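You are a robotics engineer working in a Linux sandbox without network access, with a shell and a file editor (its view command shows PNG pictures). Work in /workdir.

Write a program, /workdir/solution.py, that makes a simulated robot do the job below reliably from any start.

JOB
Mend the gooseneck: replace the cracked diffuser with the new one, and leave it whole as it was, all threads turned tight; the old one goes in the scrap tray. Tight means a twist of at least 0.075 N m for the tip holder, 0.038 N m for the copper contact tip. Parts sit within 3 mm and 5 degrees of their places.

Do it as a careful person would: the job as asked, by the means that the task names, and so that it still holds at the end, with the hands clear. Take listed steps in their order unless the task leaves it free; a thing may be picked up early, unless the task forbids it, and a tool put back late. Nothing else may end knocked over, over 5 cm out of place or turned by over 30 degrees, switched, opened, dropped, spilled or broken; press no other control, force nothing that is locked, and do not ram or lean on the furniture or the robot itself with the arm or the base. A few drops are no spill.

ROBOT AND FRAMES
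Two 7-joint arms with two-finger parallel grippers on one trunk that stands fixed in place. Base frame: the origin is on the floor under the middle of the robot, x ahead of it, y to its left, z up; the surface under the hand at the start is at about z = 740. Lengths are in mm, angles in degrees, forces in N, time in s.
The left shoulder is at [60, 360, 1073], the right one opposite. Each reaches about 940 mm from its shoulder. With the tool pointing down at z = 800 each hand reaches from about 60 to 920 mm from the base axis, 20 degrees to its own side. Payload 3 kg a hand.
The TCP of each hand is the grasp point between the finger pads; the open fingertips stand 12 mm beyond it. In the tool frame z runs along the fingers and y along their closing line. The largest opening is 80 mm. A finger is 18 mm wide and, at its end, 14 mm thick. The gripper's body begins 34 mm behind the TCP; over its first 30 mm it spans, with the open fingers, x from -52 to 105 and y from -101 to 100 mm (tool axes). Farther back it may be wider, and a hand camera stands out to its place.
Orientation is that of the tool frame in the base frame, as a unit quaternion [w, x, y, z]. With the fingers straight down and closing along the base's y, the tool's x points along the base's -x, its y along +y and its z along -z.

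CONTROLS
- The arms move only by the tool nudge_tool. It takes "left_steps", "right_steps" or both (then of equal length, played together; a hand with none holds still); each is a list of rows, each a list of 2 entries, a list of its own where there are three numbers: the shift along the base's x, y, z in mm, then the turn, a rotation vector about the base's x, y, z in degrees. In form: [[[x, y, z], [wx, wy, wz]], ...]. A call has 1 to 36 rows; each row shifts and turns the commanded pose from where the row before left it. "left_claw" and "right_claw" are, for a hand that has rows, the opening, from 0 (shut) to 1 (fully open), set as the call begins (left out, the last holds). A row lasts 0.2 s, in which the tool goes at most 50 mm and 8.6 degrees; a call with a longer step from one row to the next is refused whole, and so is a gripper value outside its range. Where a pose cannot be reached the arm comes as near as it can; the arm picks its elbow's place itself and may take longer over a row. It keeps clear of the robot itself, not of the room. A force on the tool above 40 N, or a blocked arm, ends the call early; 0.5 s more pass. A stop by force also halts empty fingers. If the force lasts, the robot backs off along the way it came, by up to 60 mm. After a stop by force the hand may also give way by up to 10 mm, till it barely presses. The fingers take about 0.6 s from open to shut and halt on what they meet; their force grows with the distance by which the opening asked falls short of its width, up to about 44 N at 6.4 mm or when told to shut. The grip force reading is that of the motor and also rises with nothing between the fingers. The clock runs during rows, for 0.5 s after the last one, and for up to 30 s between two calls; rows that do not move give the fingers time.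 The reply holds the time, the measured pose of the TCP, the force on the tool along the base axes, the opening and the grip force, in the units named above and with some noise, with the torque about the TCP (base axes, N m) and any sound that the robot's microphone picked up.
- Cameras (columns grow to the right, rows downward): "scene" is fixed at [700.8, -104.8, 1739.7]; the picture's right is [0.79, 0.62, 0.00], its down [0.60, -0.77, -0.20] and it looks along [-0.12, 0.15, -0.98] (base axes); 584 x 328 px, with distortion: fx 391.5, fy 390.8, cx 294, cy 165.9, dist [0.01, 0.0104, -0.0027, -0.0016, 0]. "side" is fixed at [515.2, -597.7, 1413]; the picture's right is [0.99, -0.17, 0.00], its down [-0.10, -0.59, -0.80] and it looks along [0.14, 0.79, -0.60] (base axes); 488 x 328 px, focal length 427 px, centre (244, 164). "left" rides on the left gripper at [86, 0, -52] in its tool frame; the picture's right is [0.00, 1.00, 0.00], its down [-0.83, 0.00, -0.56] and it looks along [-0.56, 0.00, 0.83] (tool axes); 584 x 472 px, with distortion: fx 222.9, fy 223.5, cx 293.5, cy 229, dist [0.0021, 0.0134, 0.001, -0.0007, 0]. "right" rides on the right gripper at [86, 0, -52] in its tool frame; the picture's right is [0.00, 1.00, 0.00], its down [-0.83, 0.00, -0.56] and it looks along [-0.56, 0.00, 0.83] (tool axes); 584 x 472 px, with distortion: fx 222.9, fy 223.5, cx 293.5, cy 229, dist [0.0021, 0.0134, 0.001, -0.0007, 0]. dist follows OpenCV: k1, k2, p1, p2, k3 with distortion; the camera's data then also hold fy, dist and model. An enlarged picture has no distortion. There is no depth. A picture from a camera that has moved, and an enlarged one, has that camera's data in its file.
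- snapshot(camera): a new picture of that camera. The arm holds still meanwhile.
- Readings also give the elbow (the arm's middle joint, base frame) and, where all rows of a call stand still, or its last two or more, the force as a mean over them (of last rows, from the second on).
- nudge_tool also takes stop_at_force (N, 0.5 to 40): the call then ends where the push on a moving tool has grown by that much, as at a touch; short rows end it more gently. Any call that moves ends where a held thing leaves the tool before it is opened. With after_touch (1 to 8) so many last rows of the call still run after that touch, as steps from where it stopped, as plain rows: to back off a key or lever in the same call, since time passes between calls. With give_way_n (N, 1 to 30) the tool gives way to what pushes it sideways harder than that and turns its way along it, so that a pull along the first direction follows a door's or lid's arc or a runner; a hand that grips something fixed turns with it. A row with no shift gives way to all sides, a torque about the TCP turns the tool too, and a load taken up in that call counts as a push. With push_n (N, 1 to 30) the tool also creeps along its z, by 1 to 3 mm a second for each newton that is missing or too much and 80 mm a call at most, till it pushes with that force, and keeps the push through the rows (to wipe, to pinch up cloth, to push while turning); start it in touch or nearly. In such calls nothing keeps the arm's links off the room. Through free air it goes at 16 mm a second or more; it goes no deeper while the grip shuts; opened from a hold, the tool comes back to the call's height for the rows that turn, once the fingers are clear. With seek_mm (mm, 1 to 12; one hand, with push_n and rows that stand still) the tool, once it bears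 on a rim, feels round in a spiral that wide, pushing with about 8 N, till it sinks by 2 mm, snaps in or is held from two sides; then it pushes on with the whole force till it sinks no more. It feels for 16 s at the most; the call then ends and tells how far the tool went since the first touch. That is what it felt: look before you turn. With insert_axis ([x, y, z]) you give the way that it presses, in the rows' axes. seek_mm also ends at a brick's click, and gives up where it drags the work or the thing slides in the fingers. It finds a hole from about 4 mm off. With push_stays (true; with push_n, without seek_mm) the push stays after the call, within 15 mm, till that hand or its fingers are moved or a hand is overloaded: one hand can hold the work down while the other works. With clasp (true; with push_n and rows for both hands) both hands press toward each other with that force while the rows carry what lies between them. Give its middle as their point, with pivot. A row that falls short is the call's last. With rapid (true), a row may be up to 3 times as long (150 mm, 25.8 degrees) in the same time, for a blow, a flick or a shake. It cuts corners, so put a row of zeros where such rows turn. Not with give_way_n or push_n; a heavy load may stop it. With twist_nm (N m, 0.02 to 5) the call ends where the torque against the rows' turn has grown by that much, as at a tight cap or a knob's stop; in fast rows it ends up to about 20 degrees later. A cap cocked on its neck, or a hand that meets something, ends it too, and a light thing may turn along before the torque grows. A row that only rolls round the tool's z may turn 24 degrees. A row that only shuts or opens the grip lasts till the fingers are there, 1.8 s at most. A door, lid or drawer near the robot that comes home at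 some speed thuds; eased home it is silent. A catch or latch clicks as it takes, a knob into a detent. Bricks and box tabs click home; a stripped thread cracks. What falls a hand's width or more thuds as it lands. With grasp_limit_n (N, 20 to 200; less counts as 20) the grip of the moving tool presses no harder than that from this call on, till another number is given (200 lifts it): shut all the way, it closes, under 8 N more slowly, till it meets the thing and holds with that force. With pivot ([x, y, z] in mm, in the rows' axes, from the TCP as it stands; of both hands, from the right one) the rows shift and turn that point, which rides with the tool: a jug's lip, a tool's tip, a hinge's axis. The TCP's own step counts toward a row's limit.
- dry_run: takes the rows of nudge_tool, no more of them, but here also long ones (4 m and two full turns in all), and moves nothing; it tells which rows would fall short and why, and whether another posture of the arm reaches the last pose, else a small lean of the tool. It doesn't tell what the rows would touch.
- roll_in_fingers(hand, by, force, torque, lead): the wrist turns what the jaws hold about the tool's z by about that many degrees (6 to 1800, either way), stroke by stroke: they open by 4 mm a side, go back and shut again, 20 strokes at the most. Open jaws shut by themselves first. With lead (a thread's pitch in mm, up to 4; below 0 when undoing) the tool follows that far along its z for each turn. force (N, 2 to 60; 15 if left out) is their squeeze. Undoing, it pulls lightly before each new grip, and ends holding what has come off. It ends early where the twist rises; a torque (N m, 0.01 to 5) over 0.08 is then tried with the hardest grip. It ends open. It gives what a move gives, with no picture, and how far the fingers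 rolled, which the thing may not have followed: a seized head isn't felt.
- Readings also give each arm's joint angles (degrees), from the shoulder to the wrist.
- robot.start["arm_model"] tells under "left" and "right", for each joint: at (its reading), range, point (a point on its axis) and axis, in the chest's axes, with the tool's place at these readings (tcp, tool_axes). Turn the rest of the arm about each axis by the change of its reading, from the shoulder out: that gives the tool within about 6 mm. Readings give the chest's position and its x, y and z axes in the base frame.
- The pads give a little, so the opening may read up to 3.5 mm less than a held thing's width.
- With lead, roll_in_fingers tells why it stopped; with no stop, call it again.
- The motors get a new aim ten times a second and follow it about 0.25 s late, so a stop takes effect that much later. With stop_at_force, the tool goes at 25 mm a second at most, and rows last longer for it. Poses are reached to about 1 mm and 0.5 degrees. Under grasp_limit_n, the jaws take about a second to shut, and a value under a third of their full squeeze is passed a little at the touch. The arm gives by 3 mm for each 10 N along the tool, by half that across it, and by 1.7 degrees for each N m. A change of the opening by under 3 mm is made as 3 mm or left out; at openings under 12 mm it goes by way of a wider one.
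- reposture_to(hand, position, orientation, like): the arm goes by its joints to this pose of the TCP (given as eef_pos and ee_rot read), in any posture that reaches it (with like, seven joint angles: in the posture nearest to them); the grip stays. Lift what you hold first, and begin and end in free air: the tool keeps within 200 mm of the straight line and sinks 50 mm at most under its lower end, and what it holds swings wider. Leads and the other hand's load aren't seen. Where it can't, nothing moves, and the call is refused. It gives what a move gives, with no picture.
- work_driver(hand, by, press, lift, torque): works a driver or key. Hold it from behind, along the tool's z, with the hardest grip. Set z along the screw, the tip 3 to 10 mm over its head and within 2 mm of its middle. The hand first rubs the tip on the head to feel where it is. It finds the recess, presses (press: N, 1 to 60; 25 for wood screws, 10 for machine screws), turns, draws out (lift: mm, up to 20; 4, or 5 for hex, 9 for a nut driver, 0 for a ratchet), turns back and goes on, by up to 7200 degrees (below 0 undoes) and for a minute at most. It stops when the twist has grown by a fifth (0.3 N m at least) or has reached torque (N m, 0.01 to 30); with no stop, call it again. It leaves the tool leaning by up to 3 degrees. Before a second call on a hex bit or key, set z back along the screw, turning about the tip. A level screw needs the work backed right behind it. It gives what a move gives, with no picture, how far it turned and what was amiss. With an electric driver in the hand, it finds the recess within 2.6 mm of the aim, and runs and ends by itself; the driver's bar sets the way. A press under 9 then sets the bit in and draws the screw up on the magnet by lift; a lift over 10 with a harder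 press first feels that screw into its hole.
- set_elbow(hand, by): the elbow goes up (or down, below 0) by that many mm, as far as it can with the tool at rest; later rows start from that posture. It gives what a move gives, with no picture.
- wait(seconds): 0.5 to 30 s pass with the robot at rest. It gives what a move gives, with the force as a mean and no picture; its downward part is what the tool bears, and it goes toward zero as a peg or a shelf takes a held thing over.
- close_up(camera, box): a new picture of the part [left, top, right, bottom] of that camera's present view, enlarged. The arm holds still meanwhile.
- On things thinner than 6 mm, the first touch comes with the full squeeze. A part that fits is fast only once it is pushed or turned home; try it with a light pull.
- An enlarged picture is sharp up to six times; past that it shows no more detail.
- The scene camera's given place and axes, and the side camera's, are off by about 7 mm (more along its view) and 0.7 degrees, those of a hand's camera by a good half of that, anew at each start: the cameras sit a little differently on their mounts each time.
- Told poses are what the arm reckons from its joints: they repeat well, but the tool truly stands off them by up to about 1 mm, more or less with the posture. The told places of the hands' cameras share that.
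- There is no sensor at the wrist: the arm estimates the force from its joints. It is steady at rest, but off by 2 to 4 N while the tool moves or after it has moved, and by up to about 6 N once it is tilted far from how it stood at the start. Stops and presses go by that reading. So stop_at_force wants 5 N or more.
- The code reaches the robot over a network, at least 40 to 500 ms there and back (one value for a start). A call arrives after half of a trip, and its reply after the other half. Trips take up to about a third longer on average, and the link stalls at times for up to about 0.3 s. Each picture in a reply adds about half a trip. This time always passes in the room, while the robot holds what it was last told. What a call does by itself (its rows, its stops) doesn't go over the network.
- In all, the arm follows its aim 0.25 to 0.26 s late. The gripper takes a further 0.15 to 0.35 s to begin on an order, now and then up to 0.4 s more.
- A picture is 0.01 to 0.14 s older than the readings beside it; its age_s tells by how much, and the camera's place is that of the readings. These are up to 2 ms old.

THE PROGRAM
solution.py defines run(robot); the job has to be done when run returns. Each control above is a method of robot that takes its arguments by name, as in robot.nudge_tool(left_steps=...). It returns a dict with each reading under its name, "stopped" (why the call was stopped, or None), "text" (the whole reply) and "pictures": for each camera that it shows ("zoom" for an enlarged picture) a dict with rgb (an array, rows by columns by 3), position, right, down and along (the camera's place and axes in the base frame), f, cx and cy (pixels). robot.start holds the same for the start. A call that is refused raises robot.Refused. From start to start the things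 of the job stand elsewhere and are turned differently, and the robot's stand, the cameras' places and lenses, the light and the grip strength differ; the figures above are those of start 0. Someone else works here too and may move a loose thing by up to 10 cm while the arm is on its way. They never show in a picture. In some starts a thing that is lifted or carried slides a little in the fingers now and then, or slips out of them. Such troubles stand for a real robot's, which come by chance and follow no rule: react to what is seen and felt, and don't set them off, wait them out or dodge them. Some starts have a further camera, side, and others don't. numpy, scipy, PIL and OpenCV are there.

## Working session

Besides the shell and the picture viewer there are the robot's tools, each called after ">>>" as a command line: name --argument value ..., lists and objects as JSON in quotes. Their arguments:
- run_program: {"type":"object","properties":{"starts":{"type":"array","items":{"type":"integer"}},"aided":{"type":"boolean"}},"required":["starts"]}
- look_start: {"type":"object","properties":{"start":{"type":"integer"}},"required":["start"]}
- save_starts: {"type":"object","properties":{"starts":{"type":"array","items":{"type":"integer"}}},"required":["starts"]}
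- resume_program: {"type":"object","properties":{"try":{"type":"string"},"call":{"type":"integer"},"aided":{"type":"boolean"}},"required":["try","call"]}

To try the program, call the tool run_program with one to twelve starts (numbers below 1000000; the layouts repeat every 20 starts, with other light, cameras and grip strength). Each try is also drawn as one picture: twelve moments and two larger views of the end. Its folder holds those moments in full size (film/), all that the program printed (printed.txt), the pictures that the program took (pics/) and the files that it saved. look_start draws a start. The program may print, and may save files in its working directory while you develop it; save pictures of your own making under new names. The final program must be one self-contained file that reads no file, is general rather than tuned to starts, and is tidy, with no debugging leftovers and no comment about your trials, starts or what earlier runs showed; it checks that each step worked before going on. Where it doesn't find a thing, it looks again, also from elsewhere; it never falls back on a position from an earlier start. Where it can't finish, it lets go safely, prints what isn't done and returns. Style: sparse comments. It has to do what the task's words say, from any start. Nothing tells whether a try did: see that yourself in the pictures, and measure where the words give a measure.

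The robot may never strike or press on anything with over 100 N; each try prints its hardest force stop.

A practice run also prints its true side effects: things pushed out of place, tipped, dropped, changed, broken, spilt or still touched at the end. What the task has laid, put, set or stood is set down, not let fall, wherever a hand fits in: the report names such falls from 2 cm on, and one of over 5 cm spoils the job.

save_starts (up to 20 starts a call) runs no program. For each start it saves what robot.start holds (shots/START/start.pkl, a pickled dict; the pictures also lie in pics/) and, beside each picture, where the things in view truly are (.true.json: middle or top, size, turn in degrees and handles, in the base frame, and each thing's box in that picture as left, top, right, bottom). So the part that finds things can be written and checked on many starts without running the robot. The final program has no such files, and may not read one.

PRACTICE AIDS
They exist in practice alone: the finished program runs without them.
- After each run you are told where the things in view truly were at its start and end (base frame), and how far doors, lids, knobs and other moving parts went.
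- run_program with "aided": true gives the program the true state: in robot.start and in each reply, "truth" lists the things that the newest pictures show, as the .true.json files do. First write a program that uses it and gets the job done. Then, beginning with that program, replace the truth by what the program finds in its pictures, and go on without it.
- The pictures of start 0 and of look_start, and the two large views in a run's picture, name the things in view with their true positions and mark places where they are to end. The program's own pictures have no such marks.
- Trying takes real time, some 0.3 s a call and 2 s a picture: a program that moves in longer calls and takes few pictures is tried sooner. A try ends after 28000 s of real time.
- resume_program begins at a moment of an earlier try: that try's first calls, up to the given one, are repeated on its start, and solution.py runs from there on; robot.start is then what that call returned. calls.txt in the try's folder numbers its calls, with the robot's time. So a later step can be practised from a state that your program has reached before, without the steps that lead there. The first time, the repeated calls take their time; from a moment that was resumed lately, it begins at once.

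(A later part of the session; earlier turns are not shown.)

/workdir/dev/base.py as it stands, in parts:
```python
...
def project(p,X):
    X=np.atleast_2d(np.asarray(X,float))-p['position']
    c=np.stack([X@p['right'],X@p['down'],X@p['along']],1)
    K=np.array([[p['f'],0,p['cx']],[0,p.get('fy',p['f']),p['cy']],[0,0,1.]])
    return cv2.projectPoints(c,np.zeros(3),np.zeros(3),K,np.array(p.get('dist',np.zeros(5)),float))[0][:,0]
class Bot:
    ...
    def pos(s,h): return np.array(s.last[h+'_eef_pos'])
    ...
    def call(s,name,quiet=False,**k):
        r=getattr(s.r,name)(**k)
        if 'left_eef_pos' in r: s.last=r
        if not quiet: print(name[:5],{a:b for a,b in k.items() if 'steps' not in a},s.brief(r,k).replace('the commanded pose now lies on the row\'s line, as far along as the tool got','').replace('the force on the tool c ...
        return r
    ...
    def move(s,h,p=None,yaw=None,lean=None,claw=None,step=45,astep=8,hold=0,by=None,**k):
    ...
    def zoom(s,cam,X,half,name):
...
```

```bash
cd /workdir; cat > dev/e9.py <<'EOF'
def tr(robot):
    r=robot.snapshot(camera='right')
    print('   ',[(t['name'][:6],t['yaw']) for t in r['truth'] if 'tip' in t['name']],file=open('log.txt','a'))
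def run(robot):
    b=Bot(robot); h='right'
    b.move(h,[660,-60,911],150,step=10)
    for t in (0.02,0.035,0.05,0.065):
        r=b.call('roll_in_fingers',hand=h,by=-20,lead=-1,force=45,torque=t); tr(robot)
    r=b.call('roll_in_fingers',hand=h,by=-70,lead=-1,force=45); tr(robot)
    for t in (0.01,0.02,0.03,0.04,0.05,0.06,0.07,0.085):
        r=b.call('roll_in_fingers',hand=h,by=180,lead=1,force=45,torque=t); tr(robot)
    b.move(h,[660,-60,911],150,step=10,claw=0.3)
    b.move(h,[660,-60,895],150,step=10)
    r=b.call('roll_in_fingers',hand=h,by=-90,lead=-1,force=45); tr(robot)
    for t in (0.02,0.04,0.06,0.075,0.1,0.13):
        r=b.call('roll_in_fingers',hand=h,by=180,lead=1,force=45,torque=t); tr(robot)
EOF
cat dev/base.py dev/e9.py > solution.py
```

```text
(no output)
```

>>> resume_program --try "012_start0" --call 110 --aided true

```text
start 0: the program ran to its end; ended at 612 s after 43 calls; force stops 0; side effects: none; picture: runs/014_start0/film.png
truly, at the start (base frame, mm): new diffuser middle [707.0, -142.0, 752.0], turned 175.0 degrees; tip holder middle [660.0, -60.0, 888.0], turned -90.0 degrees; copper contact tip middle [660.0, -60.0, 906.0], turned -90.0 degrees; copper gas nozzle middle [660.0, -60.0, 879.0], turned -90.0 degrees; scrap tray inside top [680.0, 210.0, 744.0], turned -90.0 degrees; scrap tray middle [680.0, 210.0, 755.0], turned -90.0 degrees
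truly, at the end (base frame, mm): new diffuser middle [660.0, -60.0, 867.0], turned 50.0 degrees; tip holder middle [660.0, -60.0, 888.0], turned -128.0 degrees; copper contact tip middle [660.0, -60.0, 906.0], turned -128.0 degrees; copper gas nozzle middle [560.0, -199.0, 782.0], turned -91.0 degrees; cracked diffuser middle [559.0, -19.0, 752.0], turned -91.0 degrees; scrap tray inside top [680.0, 210.0, 744.0], turned -90.0 degrees; gooseneck leaflet middle [943.0, 48.0, 873.0], turned -86.0 degrees; scrap tray middle [680.0, 210.0, 755.0], turned -90.0 degrees
```

```bash
cd /workdir/runs/014_start0; cat log.txt | sed "s/'hand': 'right', //; s/| mean force[^|]*//; s/lean [^ ]* //; s/clock.*gf: [0-9.]*//; s/the twist at the wrist//" | cut -c1-330 | paste -s -d' \n' | head -40
```

```text
nudge {} yaw 150.3  roll_ {'by': -20, 'lead': -1, 'force': 45, 'torque': 0.02} yaw 150.9  | fingers rolled: -2.0 | strokes: 2 | stopped:  rose to the torque asked for
    [('tip ho', -130.0), ('copper', -130.0)] roll_ {'by': -20, 'lead': -1, 'force': 45, 'torque': 0.035} yaw 152.1  | fingers rolled: -2.0 | strokes: 2 | stopped:  rose to the torque asked for
    [('tip ho', -130.0), ('copper', -129.0)] roll_ {'by': -20, 'lead': -1, 'force': 45, 'torque': 0.05} yaw 172.3  | fingers rolled: -20.0 | strokes: 1
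    [('tip ho', -130.0), ('copper', -110.0)] roll_ {'by': -20, 'lead': -1, 'force': 45, 'torque': 0.065} yaw 192.3  | fingers rolled: -20.0 | strokes: 1
    [('tip ho', -130.0), ('copper', -90.0)] roll_ {'by': -70, 'lead': -1, 'force': 45} yaw 202.5  | fingers rolled: -70.0 | strokes: 2
    [('tip ho', -130.0), ('copper', -20.0)] roll_ {'by': 180, 'lead': 1, 'force': 45, 'torque': 0.01} yaw 201.1  | fingers rolled: 3.0 | strokes: 2 | stopped:  rose to the torque asked for
    [('tip ho', -130.0), ('copper', -22.0)] roll_ {'by': 180, 'lead': 1, 'force': 45, 'torque': 0.02} yaw 178.6  | fingers rolled: 23.0 | strokes: 2 | stopped:  rose to the torque asked for
    [('tip ho', -130.0), ('copper', -45.0)] roll_ {'by': 180, 'lead': 1, 'force': 45, 'torque': 0.03} yaw 112.4  | fingers rolled: 65.0 | strokes: 3 | stopped:  rose to the torque asked for
    [('tip ho', -130.0), ('copper', -112.0)] roll_ {'by': 180, 'lead': 1, 'force': 45, 'torque': 0.04} yaw 108.4  | fingers rolled: 2.0 | strokes: 2 | stopped:  rose to the torque asked for
    [('tip ho', -130.0), ('copper', -117.0)] roll_ {'by': 180, 'lead': 1, 'force': 45, 'torque': 0.05} yaw 104.1  | fingers rolled: 2.0 | strokes: 2 | stopped:  rose to the torque asked for
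    [('tip ho', -130.0), ('copper', -123.0)] roll_ {'by': 180, 'lead': 1, 'force': 45, 'torque': 0.06} yaw 94.8  | fingers rolled: 2.0 | strokes: 2 | stopped:  rose to the torque asked for
    [('tip ho', -130.0), ('copper', -129.0)] roll_ {'by': 180, 'lead': 1, 'force': 45, 'torque': 0.07} yaw 90.1  | fingers rolled: 2.0 | strokes: 2 | stopped:  rose to the torque asked for
    [('tip ho', -131.0), ('copper', -131.0)] roll_ {'by': 180, 'lead': 1, 'force': 45, 'torque': 0.085} yaw 88.8  | fingers rolled: 2.0 | strokes: 2 | stopped:  rose to the torque asked for
    [('tip ho', -131.0), ('copper', -131.0)] nudge {'right_claw': 0.3} yaw 150.1 
nudge {} yaw 149.9  roll_ {'by': -90, 'lead': -1, 'force': 45} yaw 239.8  | fingers rolled: -90.0 | strokes: 2
    [('tip ho', -29.0), ('copper', -29.0)] roll_ {'by': 180, 'lead': 1, 'force': 45, 'torque': 0.02} yaw 177.4  | fingers rolled: 64.0 | strokes: 3 | stopped:  rose to the torque asked for
    [('tip ho', -93.0), ('copper', -93.0)] roll_ {'by': 180, 'lead': 1, 'force': 45, 'torque': 0.04} yaw 160.1  | fingers rolled: 12.0 | strokes: 2 | stopped:  rose to the torque asked for
    [('tip ho', -111.0), ('copper', -111.0)] roll_ {'by': 180, 'lead': 1, 'force': 45, 'torque': 0.06} yaw 156.0  | fingers rolled: 2.0 | strokes: 2 | stopped:  rose to the torque asked for
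    [('tip ho', -115.0), ('copper', -115.0)] roll_ {'by': 180, 'lead': 1, 'force': 45, 'torque': 0.075} yaw 154.6  | fingers rolled: 2.0 | strokes: 2 | stopped:  rose to the torque asked for
    [('tip ho', -116.0), ('copper', -116.0)] roll_ {'by': 180, 'lead': 1, 'force': 45, 'torque': 0.1} yaw 147.8  | fingers rolled: 2.0 | strokes: 2 | stopped:  rose to the torque asked for
    [('tip ho', -123.0), ('copper', -123.0)] roll_ {'by': 180, 'lead': 1, 'force': 45, 'torque': 0.13} yaw 141.6  | fingers rolled: 2.0 | strokes: 2 | stopped:  rose to the torque asked for
    [('tip ho', -128.0), ('copper', -128.0)]
```

```bash
cd /workdir; cat > dev/util.py <<'EOF'
import json,glob,os,pickle,numpy as np,cv2
from PIL import Image
def load(f):
    p=json.load(open(f[:-4]+'.json')); p={k:(np.array(v) if isinstance(v,list) else v) for k,v in p.items()}
    p['rgb']=np.array(Image.open(f).convert('RGB')); return p
def tile(ims,cols,out='/tmp/m.png',sc=1):
    ims=[cv2.resize(i,None,fx=sc,fy=sc,interpolation=cv2.INTER_AREA if sc<1 else cv2.INTER_LINEAR) for i in ims]
    ims=[np.dstack([i]*3) if i.ndim==2 else i for i in ims]
    w=max(i.shape[1] for i in ims); h=max(i.shape[0] for i in ims)
    M=np.zeros((h*((len(ims)+cols-1)//cols),w*cols,3),np.uint8)
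    for k,i in enumerate(ims): M[h*(k//cols):h*(k//cols)+i.shape[0],w*(k%cols):w*(k%cols)+i.shape[1]]=i
    Image.fromarray(M).save(out)
EOF
cat > /tmp/g.py <<'EOF'
import sys; sys.path.insert(0,'/workdir/dev')
from base import *; from util import *
def ortho(p,o,ea,eb,ra,rb,res,grid,gain=1.6):
    a,b=np.meshgrid(np.arange(*ra,res),np.arange(*rb,res))
    X=np.array(o)+a.reshape(-1,1)*np.array(ea)+b.reshape(-1,1)*np.array(eb)
    u=project(p,X).reshape(*a.shape,2).astype(np.float32)
    im=np.clip(cv2.remap(p['rgb'],u[...,0],u[...,1],cv2.INTER_CUBIC)*gain,0,255).astype(np.uint8)
    for v in range(ra[0],ra[1],grid):
        x=int((v-ra[0])/res); im[::5,x]=(0,255,0); cv2.putText(im,str(v),(x,10),0,0.33,(255,255,0))
    for v in range(rb[0],rb[1],grid):
        y=int((v-rb[0])/res); im[y,::5]=(0,255,0); cv2.putText(im,str(v),(0,y),0,0.33,(255,255,0))
    return im
ims=[]
p=load('runs/002_start0/pics/000_right.png')
ims.append(ortho(p,[660,-60,740],[0,1,0],[1,0,0],(-700,600),(-400,500),2,100))
p=load('runs/002_start0/pics/005_zoom.png')
ims.append(ortho(p,[660,-60,748],[0,1,0],[1,0,0],(-60,160),(-80,80),0.4,20,2.2))
fs=sorted(glob.glob('runs/003_start0/pics/*_right.png')); print(fs)
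p=load(fs[1])
ims.append(ortho(p,[660,-60,740],[0,1,0],[0,0,-1],(-60,160),(-190,10),0.4,20,2.2))
tile(ims,3)
EOF
python3 /tmp/g.py
```

```text
['runs/003_start0/pics/000_right.png', 'runs/003_start0/pics/020_right.png', 'runs/003_start0/pics/024_right.png', 'runs/003_start0/pics/029_right.png']
```

View /tmp/m.png

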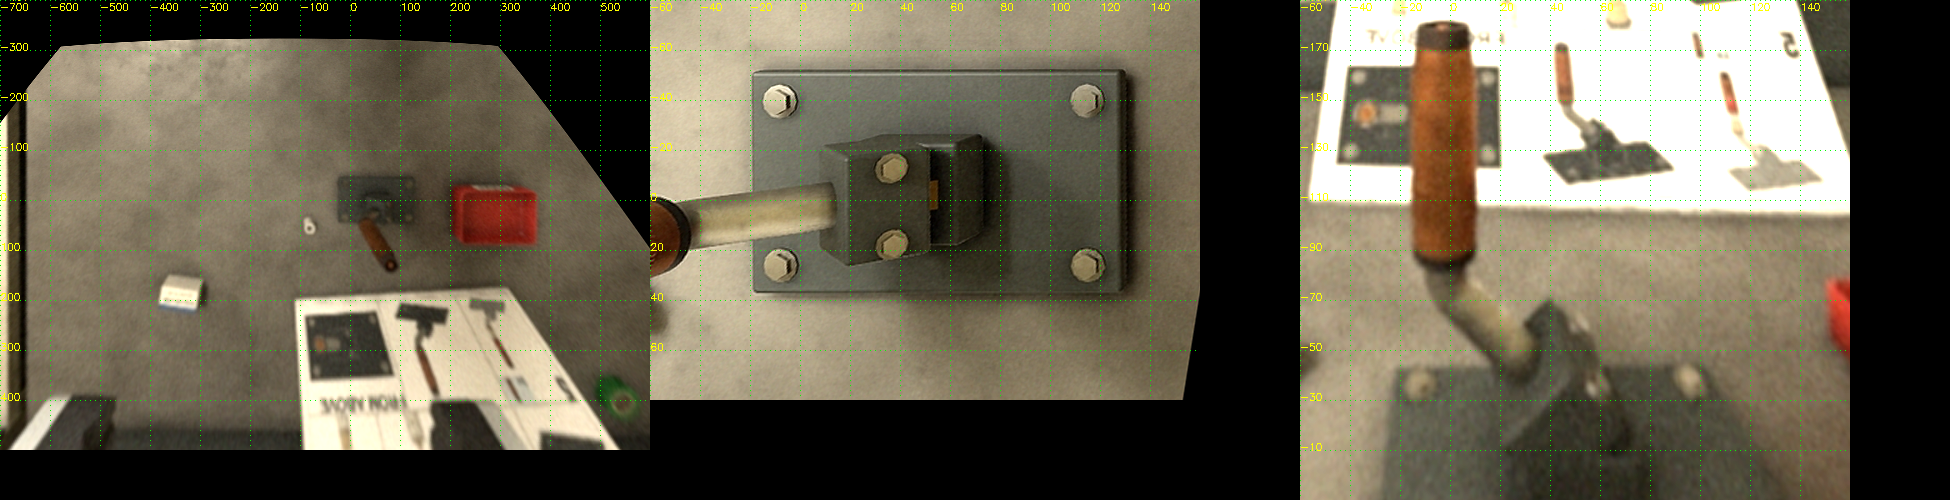

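```bash
cd /workdir; cat > dev/e10.py <<'EOF'
def tr(robot,key):
    r=robot.snapshot(camera='right')
    print('   ',[(t['name'][:12],t['centre'],t['yaw'],t['tilt']) for t in r['truth'] if key in t['name']],file=open('log.txt','a'))
def run(robot):
    b=Bot(robot); h='right'
    b.move(h,[660,-60,950],84,claw=0.5)
    b.move(h,[561.5,-19.3,950],0)
    b.move(h,[561.5,-19.3,800],0)
    b.move(h,[561.5,-19.3,756],0,step=10); tr(robot,'crack')
    b.move(h,claw=0,hold=2); tr(robot,'crack')
    b.move(h,by=[0,0,10],hold=2); tr(robot,'crack')
    b.zoom(h,b.pos(h),70,'w0')
    b.move(h,by=[0,0,-12],step=2,stop_at_force=5); b.move(h,claw=0.5,hold=2); tr(robot,'crack')
    b.move(h,by=[0,0,200])
    b.move(h,[560.3,-199.5,950],0,claw=0.6)
    b.move(h,[560.3,-199.5,798],0,step=20)
    b.move(h,claw=0,hold=2)
    b.move(h,[560.3,-199.5,990],0)
    for d in ((2.5,0),(0,-2.5),(1.2,0),(0,1.2)):
        b.move(h,[660+d[0],-60.4+d[1],985],0)
        b.move(h,[660+d[0],-60.4+d[1],960],0)
        b.move(h,by=[0,0,-70],step=4,stop_at_force=6)
        b.zoom(h,b.pos(h)-[0,0,15],110,f'w{d[0]}_{d[1]}')
        b.move(h,by=[0,0,985-b.pos(h)[2]],step=10)
    b.move(h,[660,-60.4,985],0)
    b.move(h,[660,-60.4,925],0,step=10)
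    for f in (6,10,15,20):
        b.move(h,by=[0,0,-35],step=2,stop_at_force=f); tr(robot,'nozzle')
    b.move(h,claw=0.6,hold=2); b.move(h,by=[0,0,60])
EOF
cat dev/base.py dev/e10.py > solution.py
```

```text
(no output)
```

>>> resume_program --try "012_start0" --call 110 --aided true

```text
start 0: the program ran to its end; ended at 445 s after 55 calls; force stops 0; side effects: none; picture: runs/015_start0/film.png
truly, at the start (base frame, mm): new diffuser middle [707.0, -142.0, 752.0], turned 175.0 degrees; tip holder middle [660.0, -60.0, 888.0], turned -90.0 degrees; copper contact tip middle [660.0, -60.0, 906.0], turned -90.0 degrees; copper gas nozzle middle [660.0, -60.0, 879.0], turned -90.0 degrees; scrap tray inside top [680.0, 210.0, 744.0], turned -90.0 degrees; scrap tray middle [680.0, 210.0, 755.0], turned -90.0 degrees
truly, at the end (base frame, mm): new diffuser middle [660.0, -60.0, 867.0], turned 50.0 degrees; tip holder middle [660.0, -60.0, 888.0], turned -127.0 degrees; copper contact tip middle [660.0, -60.0, 906.0], turned -127.0 degrees; copper gas nozzle middle [661.0, -60.0, 879.0], turned -94.0 degrees; cracked diffuser middle [559.0, -19.0, 752.0], turned -91.0 degrees; scrap tray inside top [680.0, 210.0, 744.0], turned -90.0 degrees; gooseneck leaflet middle [943.0, 48.0, 873.0], turned -86.0 degrees; scrap tray middle [680.0, 210.0, 755.0], turned -90.0 degrees; spare parts carton middle [840.0, -390.0, 755.0], turned -98.0 degrees
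```

```bash
cd /workdir/runs/015_start0; cat log.txt | sed "s/'hand': 'right', //; s/clock: [0-9.]* | //; s/yaw [^ ]* //; s/stopped in row . *(right hand)://" | cut -c1-200 | grep -v "^nudge {} .*gf: [0-9.]*$"
```

```text
nudge {'right_claw': 0.5} lean 0.2,-0.0 p: [660.4, -60.5, 950.0] | force: [-1.5, 0.0, -0.7] | w: 39.8 | gf: 0.1
    [('cracked diff', [559.0, -19.0, 752.0], -91.0, 0)]
nudge {'right_claw': 0} lean 0.2,-0.1 p: [561.8, -19.7, 755.4] | mean force: [-0.45, 1.72, -0.88] | w: 18.1 | gf: 44.8
    [('cracked diff', [559.0, -19.0, 752.0], -91.0, 0)]
    [('cracked diff', [560.0, -19.0, 762.0], -91.0, 0)]
nudge {'stop_at_force': 5} lean 0.1,-0.1 p: [561.6, -19.8, 755.2] | force: [-0.7, -0.2, -0.7] | w: 18.1 | gf: 43.8 |  TOUCH; 
nudge {'right_claw': 0.5} lean 0.2,-0.1 p: [561.6, -19.8, 755.2] | mean force: [-0.76, -0.1, -0.65] | w: 40.2 | gf: 0.0
    [('cracked diff', [559.0, -19.0, 752.0], -91.0, 0)]
nudge {'right_claw': 0.6} lean 0.1,0.0 p: [560.6, -197.9, 949.8] | force: [-1.2, 1.1, -0.4] | w: 48.1 | gf: 0.0
nudge {'right_claw': 0} lean 0.1,-0.1 p: [560.6, -201.4, 798.1] | mean force: [-0.24, 0.25, -1.05] | w: 25.6 | gf: 43.5
nudge {'stop_at_force': 6} lean 0.0,-0.2 p: [662.5, -59.5, 940.0] | force: [-0.8, 0.0, -1.7] | w: 25.6 | gf: 44.2 |  TOUCH; 
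nudge {'stop_at_force': 6} lean 0.0,-0.2 p: [660.2, -62.7, 939.9] | force: [-0.4, -0.1, -0.4] | w: 25.5 | gf: 44.5 |  TOUCH; 
nudge {'stop_at_force': 6} lean 0.0,0.6 p: [661.7, -60.4, 912.1] | force: [-0.6, -0.6, -1.4] | w: 25.5 | gf: 44.4 | stopped in row 14 (right hand): TOUCH; 
nudge {'stop_at_force': 6} lean 0.0,-0.2 p: [659.6, -58.7, 940.1] | force: [-0.4, -1.2, -0.2] | w: 25.5 | gf: 43.7 |  TOUCH; 
nudge {'stop_at_force': 6} lean 0.1,0.3 p: [660.9, -60.6, 905.1] | force: [-0.8, 1.0, -1.2] | w: 25.5 | gf: 44.0 | stopped in row 13 (right hand): TOUCH; 
    [('copper gas n', [661.0, -60.0, 889.0], -94.0, 1)]
nudge {'stop_at_force': 10} lean 0.1,0.3 p: [660.6, -60.5, 899.4] | force: [-1.1, 0.2, -0.6] | w: 25.5 | gf: 44.4 |  TOUCH; 
    [('copper gas n', [661.0, -60.0, 884.0], -94.0, 1)]
nudge {'stop_at_force': 15} lean 0.1,0.3 p: [661.1, -60.4, 895.8] | force: [-0.9, -0.5, -5.8] | w: 25.5 | gf: 44.5 | heard: snap |  TOUCH; 
    [('copper gas n', [661.0, -60.0, 880.0], -94.0, 1)]
nudge {'stop_at_force': 20} lean 0.1,0.2 p: [661.3, -60.4, 894.9] | force: [-2.0, -0.9, -0.5] | w: 25.5 | gf: 43.8 |  TOUCH; 
    [('copper gas n', [661.0, -60.0, 879.0], -94.0, 1)]
nudge {'right_claw': 0.6} lean 0.1,0.2 p: [660.5, -60.9, 894.5] | mean force: [-1.49, -0.78, -0.87] | w: 47.5 | gf: 0.1
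```

```bash
cd /workdir; df -h . | tail -1; mkdir -p src; cat > src/a_geom.py <<'EOF'
import cv2
import numpy as np
from scipy import ndimage
from scipy.optimize import least_squares
from scipy.spatial.transform import Rotation

UP = np.array([0.0, 0.0, 1.0])
DOWN = np.diag([-1.0, 1.0, -1.0])
TABLE_Z = 740.0


class Trouble(Exception):
    pass


class Dropped(Trouble):
    pass


def unit(v):
    return v / np.linalg.norm(v, axis=-1, keepdims=True)


def turn(rotvec):
    return Rotation.from_rotvec(rotvec, degrees=True).as_matrix()


def heading(angle):
    a = np.radians(angle)
    return np.stack([np.cos(a), np.sin(a), np.zeros_like(a)], -1)


def bearing(v):
    return float(np.degrees(np.arctan2(v[1], v[0])))


def wrap(angle, period=360.0):
    return (angle + period / 2) % period - period / 2


def at_height(point, z):
    return np.array([point[0], point[1], z], float)


def attitude(yaw, pitch=0.0):
    """Tool axes, fingers down; a positive pitch raises the camera's side."""
    return turn(UP * yaw) @ turn([0.0, -pitch, 0.0]) @ DOWN
EOF
cat > src/b_arm.py <<'EOF'


class Arm:
    def __init__(self, robot, side):
        self.robot, self.side = robot, side
        self.sign = 1 if side == "right" else -1
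        self.state = robot.start
        self.shoulder = (np.array(robot.start["chest position"])
                         + np.array(robot.start["arm_model"][side]["point"][0]))
        camera = robot.start["pictures"][side]
        self.lens = (camera["position"] - self.pos) @ self.axes
        self.sync()

    def read(self, name):
        return self.state[f"{self.side}_{name}"]

    @property
    def pos(self):
        return np.array(self.read("eef_pos"))

    @property
    def axes(self):
        w, x, y, z = self.read("ee_rot")
        return Rotation.from_quat([x, y, z, w]).as_matrix()

    @property
    def width(self):
        return self.read("grip_width")

    def sync(self):
        """Takes the measured pose as the commanded one; the joints tell the yaw's winding."""
        self.aim, self.aim_axes = self.pos, self.axes
        joints = self.read("joint angles")
        rough = self.sign * (joints[0] + joints[2] - joints[6])
        self.yaw = rough + wrap(bearing(self.axes[:, 1]) - 90 - rough)
        forward = self.axes[:, 2] @ heading(self.yaw)
        self.pitch = float(np.degrees(np.arctan2(forward, -self.axes[2, 2])))

    def reaches(self, pos, yaw=None, pitch=0.0):
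        along = attitude(yaw or 0.0, pitch)[:, 2]
        back = self.shoulder - (pos - 207 * along)
        rise = back @ along
        span = np.hypot(np.linalg.norm(back - rise * along) - 88, rise)
        if not 260 < span < 711:
            return False
        return yaw is None or -100 <= self.sign * (yaw - bearing(pos - self.shoulder)) <= 190

    def rows(self, pos, yaw, pitch, step):
        swing = np.hypot(yaw - self.yaw, pitch - self.pitch)
        count = int(max(1, np.ceil(np.linalg.norm(pos - self.aim) / step), np.ceil(swing / 8)))
        shares = np.linspace(0, 1, count + 1)
        if count > 2 and step > 20:
            shares = np.r_[0, 0.35 / count, shares[1:-1], 1 - 0.35 / count, 1]
        drift = Rotation.from_matrix(self.aim_axes @ attitude(self.yaw, self.pitch).T).as_rotvec(degrees=True)
        frames = [turn(drift * (1 - s)) @ attitude(self.yaw + s * (yaw - self.yaw), self.pitch + s * (pitch - self.pitch))
                  for s in shares]
        turns = [Rotation.from_matrix(b @ a.T).as_rotvec(degrees=True) for a, b in zip(frames, frames[1:])]
        return [[((pos - self.aim) * s).round(3).tolist(), w.round(3).tolist()]
                for s, w in zip(np.diff(shares), turns)]

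    def move(self, pos=None, yaw=None, pitch=None, opening=None, step=45.0, rest=0, **guard):
        """Straight move; returns whether a guard ended it early."""
        pos = self.aim if pos is None else np.asarray(pos, float)
        yaw = self.yaw if yaw is None else yaw
        pitch = round(self.pitch / 2) * 2.0 if pitch is None else pitch
        rows = self.rows(pos, yaw, pitch, step) + [[[0, 0, 0], [0, 0, 0]]] * rest
        if opening is not None:
            guard[f"{self.side}_claw"] = min(1.0, opening / 80)
        for first in range(0, len(rows), 36):
            self.state = self.robot.nudge_tool(**{f"{self.side}_steps": rows[first:first + 36]}, **guard)
            stopped = self.state["stopped"] or "as much as was asked" in self.state["text"]
            if stopped or "out of reach" in self.state["text"]:
                self.sync()
                if "left the tool" in self.state["text"]:
                    raise Dropped("the part left the fingers")
                if "as much as was asked" not in self.state["text"]:
                    raise Trouble(f"the {self.side} arm was stopped or fell short")
                return True
        self.aim, self.aim_axes, self.yaw, self.pitch = pos, attitude(yaw, pitch), yaw, pitch
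        return False

    def grip(self, opening):
        self.state = self.robot.nudge_tool(**{f"{self.side}_steps": [[[0, 0, 0], [0, 0, 0]]] * 3,
                                              f"{self.side}_claw": opening / 80})
        return self.width

    def roll(self, **how):
        self.state = self.robot.roll_in_fingers(hand=self.side, **how)
        self.sync()
        return self.state["fingers rolled"], self.state["stopped"] or ""
EOF
cat > src/c_bench.py <<'EOF'


def block(x, y, z, pitch=9.0):
    spans = [np.linspace(a, b, int(np.ceil((b - a) / pitch)) + 1) for a, b in (x, y, z)]
    return np.stack(np.meshgrid(*spans), -1).reshape(-1, 3)


HAND_BODY = np.vstack([
    block((-21, 21), (-102, 102), (-60, -34), 13), block((-26, 26), (-104, 104), (-125, -70), 18),
    block((-52, -28), (-16, 16), (-82, -45), 13), block((30, 80), (-6, 6), (-95, -68), 14),
    block((76, 108), (-16, 16), (-80, -62), 16), block((90, 95), (-16, 16), (-49, -49), 16),
    np.vstack([46 * heading(np.arange(0.0, 360, 20)) - z * UP for z in range(108, 260, 25)])])


def hand_points(opening):
    half = opening / 2
    finger = np.vstack([block((-9, 9), (half, half + 14), (-4, 12)), block((-10, 10), (half + 4, half + 26), (-34, -18))])
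    return np.vstack([HAND_BODY, finger, finger * [1, -1, 1]])


class Prism:
    """An upright obstacle with a rounded rectangle for its footprint."""

    def __init__(self, centre, half, top, yaw=0.0, radius=0.0):
        self.centre, self.half, self.top, self.radius = at_height(centre, 0), np.array(half), top, radius
        self.frame = turn(UP * yaw)

    def local(self, points):
        return (points - self.centre) @ self.frame

    def distance(self, points):
        gap = np.abs(self.local(points)[..., :2]) - self.half
        side = np.linalg.norm(np.maximum(gap, 0), axis=-1) + np.minimum(gap.max(-1), 0) - self.radius
        above = points[..., 2] - self.top
        return np.hypot(np.maximum(side, 0), np.maximum(above, 0)) + np.minimum(np.maximum(side, above), 0)


class Leaflet(Prism):
    """A board that leans back, away from the robot."""
    WIDTH, DEPTH, HEIGHT = 420.0, 193.0, 265.0

    def __init__(self, centre, yaw):
        super().__init__(centre, (self.DEPTH / 2, self.WIDTH / 2), TABLE_Z + self.HEIGHT, yaw)

    def distance(self, points):
        normal = unit(np.array([-self.HEIGHT, 0.0, self.DEPTH]))
        face = (self.local(points) - [-self.DEPTH / 2, 0, TABLE_Z]) @ normal
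        return np.maximum(face, super().distance(points))


def stand_prisms(axis, floor, stack_top):
    return [Prism(axis + [0, 50, 0], (45, 75), floor + 9), Prism(axis + [0, 50, 0], (22, 27), floor + 78),
            Prism(axis + [0, 15, 0], (0, 15), floor + 92, radius=10), Prism(axis, (0, 0), stack_top, radius=13)] + [
            Prism(axis + [x, y, 0], (0, 0), floor + 14, radius=7) for x in (-33, 33) for y in (-12, 112)]


def clearance(obstacles, points, pos, axes):
    points = pos + points @ axes.T
    return min(obstacle.distance(points).min() for obstacle in obstacles)
EOF
cat > dev/spy.py <<'EOF'


import pickle as _pk, time as _time, os as _os
class Spy:
    def __init__(s, robot):
        s._r = robot; s.start = robot.start; s.Refused = robot.Refused; s.tag = ''; s.n = 0; s.truth = {}; s.last = robot.start
        s.note(robot.start); _os.makedirs('d', exist_ok=True)
    def note(s, r):
        for t in r.get('truth') or []: s.truth[t['name']] = t
    def log(s, *a): print(*a, file=open('log.txt', 'a'))
    def __getattr__(s, name):
        def f(**k):
            r = getattr(s._r, name)(**k); s.n += 1; s.note(r)
            if 'left_eef_pos' in r:
                s.last = r
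                h = 'left' if ('left_steps' in k or k.get('hand') == 'left') else 'right'
                q = r[h + '_ee_rot']; R = Rotation.from_quat([q[1], q[2], q[3], q[0]]).as_matrix()
                ex = [l for l in r['text'].split('\n') if any(w in l for w in ('stopped', 'heard', 'reach', 'rolled', 'seek', 'felt', 'slid'))]
                ex = ' | '.join(ex).replace("the commanded pose now lies on the row's line, as far along as the tool got", '').replace('the force on the tool changed by as much as was asked', 'TOUCH')
                s.log(f"  {s.n} t{r['clock']:.0f} {name[:4]} {h[0]}", {a: (round(b, 2) if isinstance(b, float) else b) for a, b in k.items() if 'steps' not in a and a != 'hand'} or '', r[h + '_eef_pos'],
                      f"y{bearing(R[:,1])-90:.1f} p{np.degrees(np.arccos(-R[2,2].clip(-1,1))):.1f} F{r.get(h+'_mean force') or r[h+'_force']} w{r[h+'_grip_width']} g{r[h+'_gripper_force']:.0f}", ex)
            for c, p in r['pictures'].items():
                p = dict(p); p['rgb'] = cv2.imencode('.png', p['rgb'])[1]
                _pk.dump(dict(pic=p, cam=k.get('camera'), tag=s.tag, truth=r.get('truth'), state={a: b for a, b in s.last.items() if a not in ('pictures', 'arm_model', 'truth', 'text')}), open(f'd/{s.n:03d}_{s.tag}_{c}.pk', 'wb'))
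            return r
        return f
EOF
cat > dev/collect.py <<'EOF'


def proj(p, X):
    c = (np.atleast_2d(X) - p['position']) @ np.array([p['right'], p['down'], p['along']]).T
    return c[:, :2] / c[:, 2:] * p['f'] + [p['cx'], p['cy']], c[:, 2]

def run(robot):
    robot = Spy(robot); T = robot.truth
    R, L = Arm(robot, 'right'), Arm(robot, 'left')
    def zoom(arm, X, rad, tag):
        robot.tag = tag
        p = robot.snapshot(camera=arm.side)['pictures'][arm.side]
        u, d = proj(p, np.array(X, float)); u = u[0]; h = max(40, rad * p['f'] / d[0] * 1.1)
        robot.close_up(camera=arm.side, box=[int(max(0, u[0]-h*1.23)), int(max(0, u[1]-h)), int(min(584, u[0]+h*1.23)), int(min(472, u[1]+h))])
    def where(n): return np.array(T[n]['centre'])
    L.move([480, 430, 1130], 0, 0)
    R.move([540, -120, 1060], 0, 0)
    robot.tag = 'survey'
    for c in ('scene', 'left', 'right'): robot.snapshot(camera=c)
    A = at_height(where('copper gas nozzle'), 0)
    obst = stand_prisms(A, 740, 921)
    if 'gooseneck leaflet' in T:
        t = T['gooseneck leaflet']; obst.append(Leaflet(t['centre'], t['yaw'] + 90)); robot.log(t)
    else: robot.log('no leaflet')
    parked = {}
    def best_yaw(arm, pos, opening, skip=None, yaws=None):
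        ob = obst + [v for k, v in parked.items() if k != skip]
        c = [(min(25, clearance(ob, hand_points(opening), pos, attitude(y))) - abs(y - arm.yaw) * 0.01, y) for y in (yaws or range(-210, 250, 10)) if arm.reaches(pos, y)]
        robot.log('yaw', max(c)); return max(c)[1]
    top = A + 920 * UP
    for yaw, pitch, off in ((0, 0, (0, 0, 90)), (0, 0, (25, 0, 35)), (0, 30, (0, 0, 45)), (90, 0, (0, 0, 35)), (180, 0, (0, 0, 35))):
        R.move(top + off, yaw, pitch, opening=60); zoom(R, top, 20, 'cal')
    def hover(arm, p, z, yaw, op=None):
        arm.move(at_height(arm.aim, max(z, arm.aim[2]))) if arm.aim[2] < z - 1 else 0
        arm.move(at_height(p, z), yaw, 0, opening=op)
    def park(arm, name, p, drop, r, h, z):
        yaw = best_yaw(arm, at_height(p, 740 + drop), 45)
        hover(arm, p, z, yaw); arm.move(at_height(p, 750 + drop)); arm.move(at_height(p, 735 + drop), step=3, stop_at_force=5)
        arm.grip(45); arm.move(at_height(p, 960)); parked[name] = Prism(p, (0, 0), 740 + h, radius=r)
    def pick(arm, name, drop, h, z):
        for i in range(3):
            zoom(arm, where(name), 60, 'far_' + name.split()[-1]); p = where(name)
            yaw = best_yaw(arm, at_height(p, 740 + drop), 45, name)
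            hover(arm, p, 960, yaw, 45); zoom(arm, at_height(p, 740 + h / 2), 25 + h / 2, 'high_' + name.split()[-1])
            if np.linalg.norm(where(name) - p) > 2: robot.log('MOVED', p, where(name)); continue
            arm.move(at_height(p, 740 + h + 35)); zoom(arm, at_height(p, 740 + h / 2), 15 + h / 2, 'near_' + name.split()[-1])
            if np.linalg.norm(where(name) - p) > 2: robot.log('MOVED', p, where(name)); arm.move(at_height(p, 960)); continue
            break
        arm.move(at_height(p, 740 + drop), step=10); w = arm.grip(0); parked.pop(name, 0)
        zoom(arm, arm.pos + UP * (h / 2 - drop), 8 + h / 2, 'held0_' + name.split()[-1]); robot.log('held', where(name) - arm.pos, T[name]['tilt'])
        arm.move(at_height(p, z))
    def inhand(arm, name, drop, h):
        zoom(arm, arm.pos + UP * (h / 2 - drop), 8 + h / 2, 'held_' + name.split()[-1]); robot.log('held', where(name) - arm.pos, T[name]['tilt'])
        return at_height(where(name) - arm.pos, 0)
    try:
        R.move(top + 35 * UP, 0, 0, opening=45); R.move(A + 895 * UP, step=10); R.grip(0); R.move(A + 915 * UP, step=4); R.move(A + 992 * UP, step=15)
        inhand(R, 'copper gas nozzle', 58, 84)
        parked['new diffuser'] = Prism(where('new diffuser'), (0, 0), 764, radius=10)
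        spots = [A + d for d in ([-150, -200, 0], [0, -260, 0], [-170, -60, 0], [-170, 80, 0], [-60, -380, 0], [-200, -330, 0])]
        spots = [s for s in spots if np.linalg.norm((s - where('new diffuser'))[:2]) > 110]
        park(R, 'copper gas nozzle', spots[0], 58, 13, 84, 992)
        hover(R, A, 955, 0, 30); zoom(R, A + 895 * UP, 35, 'stack'); R.move(A + 894.5 * UP, step=10)
        for i in range(4):
            n, why = R.roll(by=-1800, lead=-1, force=25)
            if why: break
        R.grip(0); R.move(A + 940 * UP, step=10); inhand(R, 'tip holder', 15.5, 41)
        park(R, 'tip holder', spots[1], 15.5, 9, 41, 940); obst[3].top = 886
        hover(R, A, 920, 0, 45); zoom(R, A + 870 * UP, 30, 'stack_old'); R.move(A + 871 * UP, step=10); R.grip(0); R.move(A + 925 * UP, step=10); inhand(R, 'cracked diffuser', 16, 24)
        park(R, 'cracked diffuser', spots[2], 16, 10, 24, 925)
        pick(R, 'cracked diffuser', 16, 24, 800); park(R, 'cracked diffuser', spots[2], 16, 10, 24, 800)
        pick(R, 'new diffuser', 16, 24, 930); hover(R, A, 925, 0); off = inhand(R, 'new diffuser', 16, 24)
        R.move(A + 862 * UP, step=4, stop_at_force=6); R.grip(45); R.move(A + 920 * UP); zoom(R, A + 870 * UP, 30, 'stack_new'); R.move(A + 960 * UP)
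        pick(R, 'tip holder', 15.5, 41, 930); hover(R, A, 925, 180); off = inhand(R, 'tip holder', 15.5, 41)
        R.move(A + 890 * UP, step=2, stop_at_force=6)
        R.move(R.aim - UP * 1.5, 0, 0); R.move(R.aim + UP * 2.5, rest=2); R.move(R.aim - UP * 2.5, rest=2)
        for i in range(4):
            n, why = R.roll(by=1800, lead=1, force=25, torque=0.16)
            if why: break
        R.move(A + 955 * UP, step=10); R.move(yaw=0); zoom(R, A + 895 * UP, 35, 'stack_done'); obst[3].top = 921
        pick(R, 'copper gas nozzle', 58, 84, 992); hover(R, A, 992, 0); off = inhand(R, 'copper gas nozzle', 58, 84)
        R.move(A + 960 * UP, step=10); R.move(A + 885 * UP, step=4, stop_at_force=7); R.move(A + 885 * UP, step=2, stop_at_force=22); R.grip(45); R.move(A + 960 * UP); zoom(R, top, 30, 'end')
    except Trouble as e:
        print('TROUBLE', e); robot.log('TROUBLE', e)
        R.move(at_height(R.aim, 1000), pitch=0); R.move([540, -120, 1060], 0, 0, opening=80); robot.tag = 'lost'
        for c in ('scene', 'right'): robot.snapshot(camera=c)
        robot.log({k: (v.get('centre'), v.get('tilt')) for k, v in T.items()})
EOF
cat src/a_geom.py src/b_arm.py src/c_bench.py dev/spy.py dev/collect.py > solution.py; python3 -c "import solution"
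```

```text
/dev/vda        252G  1.6G   80G   2% /
```

>>> run_program --starts '[1]' --aided true

```text
start 1: the program ran to its end; ended at 396 s after 150 calls; force stops 0; side effects: none; picture: runs/016_start1/film.png
truly, at the start (base frame, mm): new diffuser middle [685.0, -264.0, 752.0], turned 176.0 degrees; copper contact tip middle [710.0, -160.0, 906.0], turned -90.0 degrees; copper gas nozzle middle [710.0, -160.0, 879.0], turned -90.0 degrees; scrap tray inside top [730.0, 110.0, 744.0], turned -90.0 degrees; scrap tray middle [730.0, 110.0, 755.0], turned -90.0 degrees
truly, at the end (base frame, mm): new diffuser middle [710.0, -160.0, 867.0], turned -123.0 degrees; copper contact tip middle [710.0, -160.0, 906.0], turned 159.0 degrees; copper gas nozzle middle [710.0, -160.0, 879.0], turned -90.0 degrees; scrap tray inside top [730.0, 110.0, 744.0], turned -90.0 degrees; gooseneck leaflet middle [976.0, -48.0, 873.0], turned -108.0 degrees; scrap tray middle [730.0, 110.0, 755.0], turned -90.0 degrees; spare parts carton middle [890.0, -490.0, 755.0], turned -98.0 degrees
```

```bash
cd /workdir/runs/016_start1; cat log.txt | cut -c1-170 | grep -E "^[^ ]|\{|stopped|heard"
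```

```text
no leaflet
  6 t7 nudg r {'right_claw': 0.75} [710.0, -159.4, 1010.0] y0.1 p0.1 F[0.1, -0.5, -1.0] w60.0 g0 
  9 t8 nudg r {'right_claw': 0.75} [734.8, -159.6, 954.5] y0.1 p0.1 F[0.5, -0.7, -0.6] w60.0 g0 
  12 t10 nudg r {'right_claw': 0.75} [709.8, -159.9, 964.7] y-0.1 p30.2 F[1.4, -0.2, 0.1] w60.0 g0 
  15 t14 nudg r {'right_claw': 0.75} [709.9, -160.0, 955.2] y-269.7 p0.3 F[-0.3, -1.2, 0.2] w60.0 g0 
  18 t18 nudg r {'right_claw': 0.75} [709.9, -159.9, 955.3] y-180.2 p0.1 F[0.4, -0.7, -0.5] w60.0 g0 
  21 t23 nudg r {'right_claw': 0.56} [710.1, -159.6, 956.1] y-0.3 p0.1 F[0.2, 0.1, -0.2] w45.0 g0 
  23 t27 nudg r {'right_claw': 0.0} [709.8, -159.3, 895.6] y-0.1 p0.2 F[-0.57, 2.01, -0.08] w25.6 g36 
  24 t28 nudg r  [710.2, -159.9, 915.3] y-0.2 p0.2 F[0.0, -1.0, -0.6] w25.6 g36 heard: pop
held [  0.   -0.2 -15.7] 0
yaw (25.0, 0)
  30 t36 nudg r {'stop_at_force': 5} [560.2, -359.4, 798.8] y-0.1 p0.1 F[1.1, 0.4, 0.7] w25.6 g36 stopped in row 5 (right hand): TOUCH; 
  31 t37 nudg r {'right_claw': 0.56} [560.2, -359.4, 798.8] y-0.1 p0.1 F[1.08, 0.43, 0.81] w44.6 g0 
  33 t42 nudg r {'right_claw': 0.38} [709.4, -159.7, 954.5] y-0.2 p0.2 F[-2.0, -0.2, 1.0] w29.6 g0 
  37 t110 roll r {'by': -1800, 'lead': -1, 'force': 25} [709.3, -159.6, 898.3] y-130.5 p0.6 F[1.04, -0.86, -0.03] w22.7 g0 fingers rolled: -950.0
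  38 t154 roll r {'by': -1800, 'lead': -1, 'force': 25} [710.0, -158.7, 904.7] y-130.2 p0.8 F[-1.2, -0.3, -0.3] w13.7 g22 fingers rolled: -540.0 | stopped: it has come of
  39 t155 nudg r {'right_claw': 0.0} [710.0, -158.7, 904.5] y-130.2 p0.8 F[-1.13, -0.19, -0.32] w13.7 g22 
held [ 0.3 -1.3 -7. ] 1
yaw (24.502046040447865, 180)
  45 t163 nudg r {'stop_at_force': 5} [710.4, -419.5, 756.6] y-179.5 p0.2 F[0.5, -0.9, -0.6] w13.7 g22 stopped in row 5 (right hand): TOUCH; 
  46 t164 nudg r {'right_claw': 0.56} [710.4, -419.6, 756.6] y-180.1 p0.2 F[0.79, -1.26, -0.03] w44.8 g0 
  48 t172 nudg r {'right_claw': 0.56} [708.8, -160.4, 919.8] y-0.6 p0.3 F[0.8, -0.6, 0.2] w44.8 g0 
  52 t175 nudg r {'right_claw': 0.0} [709.3, -159.4, 871.7] y-0.5 p0.4 F[0.66, 2.01, -0.61] w18.2 g36 
held [ 0.6 -1.2 -5.1] 0
yaw (24.8, -20)
  58 t183 nudg r {'stop_at_force': 5} [539.0, -220.0, 756.4] y-20.5 p0.1 F[0.1, -1.0, 0.5] w18.2 g36 stopped in row 5 (right hand): TOUCH; 
  59 t184 nudg r {'right_claw': 0.56} [539.0, -220.0, 756.4] y-20.5 p0.1 F[0.16, -1.09, 0.65] w45.4 g0 
yaw (24.994928240306702, -20)
  63 t187 nudg r {'right_claw': 0.56} [540.2, -221.0, 960.0] y-20.0 p0.1 F[0.4, 0.0, 0.9] w45.4 g0 
  70 t193 nudg r {'right_claw': 0.0} [540.1, -221.4, 755.7] y-20.0 p0.1 F[0.15, 0.11, 0.72] w18.2 g37 
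held [-0.1 -0.6 -3.7] 0
yaw (25.0, -20)
  76 t197 nudg r {'stop_at_force': 5} [540.1, -220.2, 755.9] y-19.9 p0.1 F[0.0, 0.3, -0.2] w18.2 g36 stopped in row 5 (right hand): TOUCH; 
  77 t198 nudg r {'right_claw': 0.56} [540.1, -220.2, 755.8] y-20.0 p0.1 F[0.0, 0.19, -0.06] w45.4 g0 
yaw (24.599230136758514, -60)
  81 t203 nudg r {'right_claw': 0.56} [685.5, -264.1, 959.2] y-60.0 p0.3 F[0.1, -0.3, 0.2] w45.4 g0 
  88 t208 nudg r {'right_claw': 0.0} [685.3, -264.0, 755.7] y-59.9 p0.3 F[-0.52, 0.37, 0.14] w18.0 g36 
held [-0.3  0.  -3.7] 0
held [-0.6 -0.7 -4. ] 0
  95 t217 nudg r {'stop_at_force': 6} [710.7, -159.6, 870.9] y0.2 p0.4 F[-0.4, 0.9, 0.8] w18.0 g36 stopped in row 16 (right hand): TOUCH; 
  96 t218 nudg r {'right_claw': 0.56} [710.8, -160.6, 870.9] y0.2 p0.4 F[0.03, 0.19, 0.46] w45.0 g0 
yaw (24.997704715807657, 0)
  103 t223 nudg r {'right_claw': 0.56} [709.8, -422.0, 960.1] y-0.2 p0.2 F[0.7, -0.5, 1.0] w45.0 g0 
  110 t228 nudg r {'right_claw': 0.0} [709.8, -421.9, 756.0] y-0.2 p0.2 F[-0.43, 0.1, -1.11] w13.6 g36 
held [ 0.2 -1.1 -7. ] 0
held [ 0.2 -0.8 -6.3] 0
  117 t240 nudg r {'stop_at_force': 6} [709.5, -161.7, 902.0] y-180.0 p0.4 F[0.9, -0.8, 0.4] w13.6 g36 stopped in row 15 (right hand): TOUCH; 
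  121 t310 roll r {'by': 1800, 'lead': 1, 'force': 25, 'torque': 0.16} [709.8, -159.0, 898.8] y-110.7 p0.9 F[0.36, -0.36, -0.38] w22.7 g0 fingers rolled: 1010.0
  122 t365 roll r {'by': 1800, 'lead': 1, 'force': 25, 'torque': 0.16} [709.5, -159.4, 898.3] y67.6 p0.4 F[0.44, -0.8, -0.96] w22.6 g0 fingers rolled: 540.0 | stopped: th
yaw (25.0, 0)
  130 t373 nudg r {'right_claw': 0.56} [560.2, -360.3, 959.6] y-0.2 p0.2 F[0.5, 0.0, -0.3] w44.6 g0 
  137 t378 nudg r {'right_claw': 0.0} [560.3, -359.8, 798.0] y-0.2 p0.0 F[0.14, -0.89, 0.98] w25.7 g36 
held [ -0.3  -1.2 -16. ] 1
held [  0.2  -0.8 -15.6] 1
  145 t390 nudg r {'stop_at_force': 7} [710.4, -159.5, 900.0] y-0.2 p0.0 F[0.5, 0.3, -1.5] w25.7 g36 stopped in row 17 (right hand): TOUCH; 
  146 t392 nudg r {'stop_at_force': 22} [710.3, -159.4, 894.5] y-0.2 p0.5 F[-2.6, 0.0, 16.0] w25.7 g37 heard: snap
  147 t394 nudg r {'right_claw': 0.56} [710.2, -159.4, 894.5] y-0.2 p0.5 F[0.66, -0.84, 1.38] w44.8 g0 
```

```bash
cd /workdir; sed -n '/^  118 /,/^  120 /p' runs/016_start1/log.txt; cat >> dev/util.py <<'EOF'
def pk(f):
    d=pickle.load(open(f,'rb')); d['pic']['rgb']=cv2.imdecode(d['pic']['rgb'],1); d['f']=f
    d['T']={t['name']:t for t in d['truth'] or []}; return d
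def label(im,t):
    im=np.ascontiguousarray(im).copy(); cv2.putText(im,t,(4,22),0,0.7,(255,255,0),2); return im
EOF
python3 -c "
import sys; sys.path.insert(0,'dev')
from util import *
fs=sorted(glob.glob('runs/016_start1/d/*zoom.pk'))+glob.glob('runs/016_start1/d/*survey_right*')
tile([label(pk(f)['pic']['rgb'],os.path.basename(f)[:-8]) for f in fs],8,sc=0.4)"
```

```text
  118 t245 nudg r  [709.8, -161.6, 901.9] y-0.2 p0.3 F[-0.2, -0.1, 3.7] w13.6 g35 
  119 t247 nudg r  [709.8, -161.6, 901.9] y0.1 p0.3 F[0.64, -0.17, -0.07] w13.6 g36 
  120 t248 nudg r  [709.9, -161.6, 901.9] y0.1 p0.2 F[-0.49, -0.72, 3.01] w13.6 g36 
```

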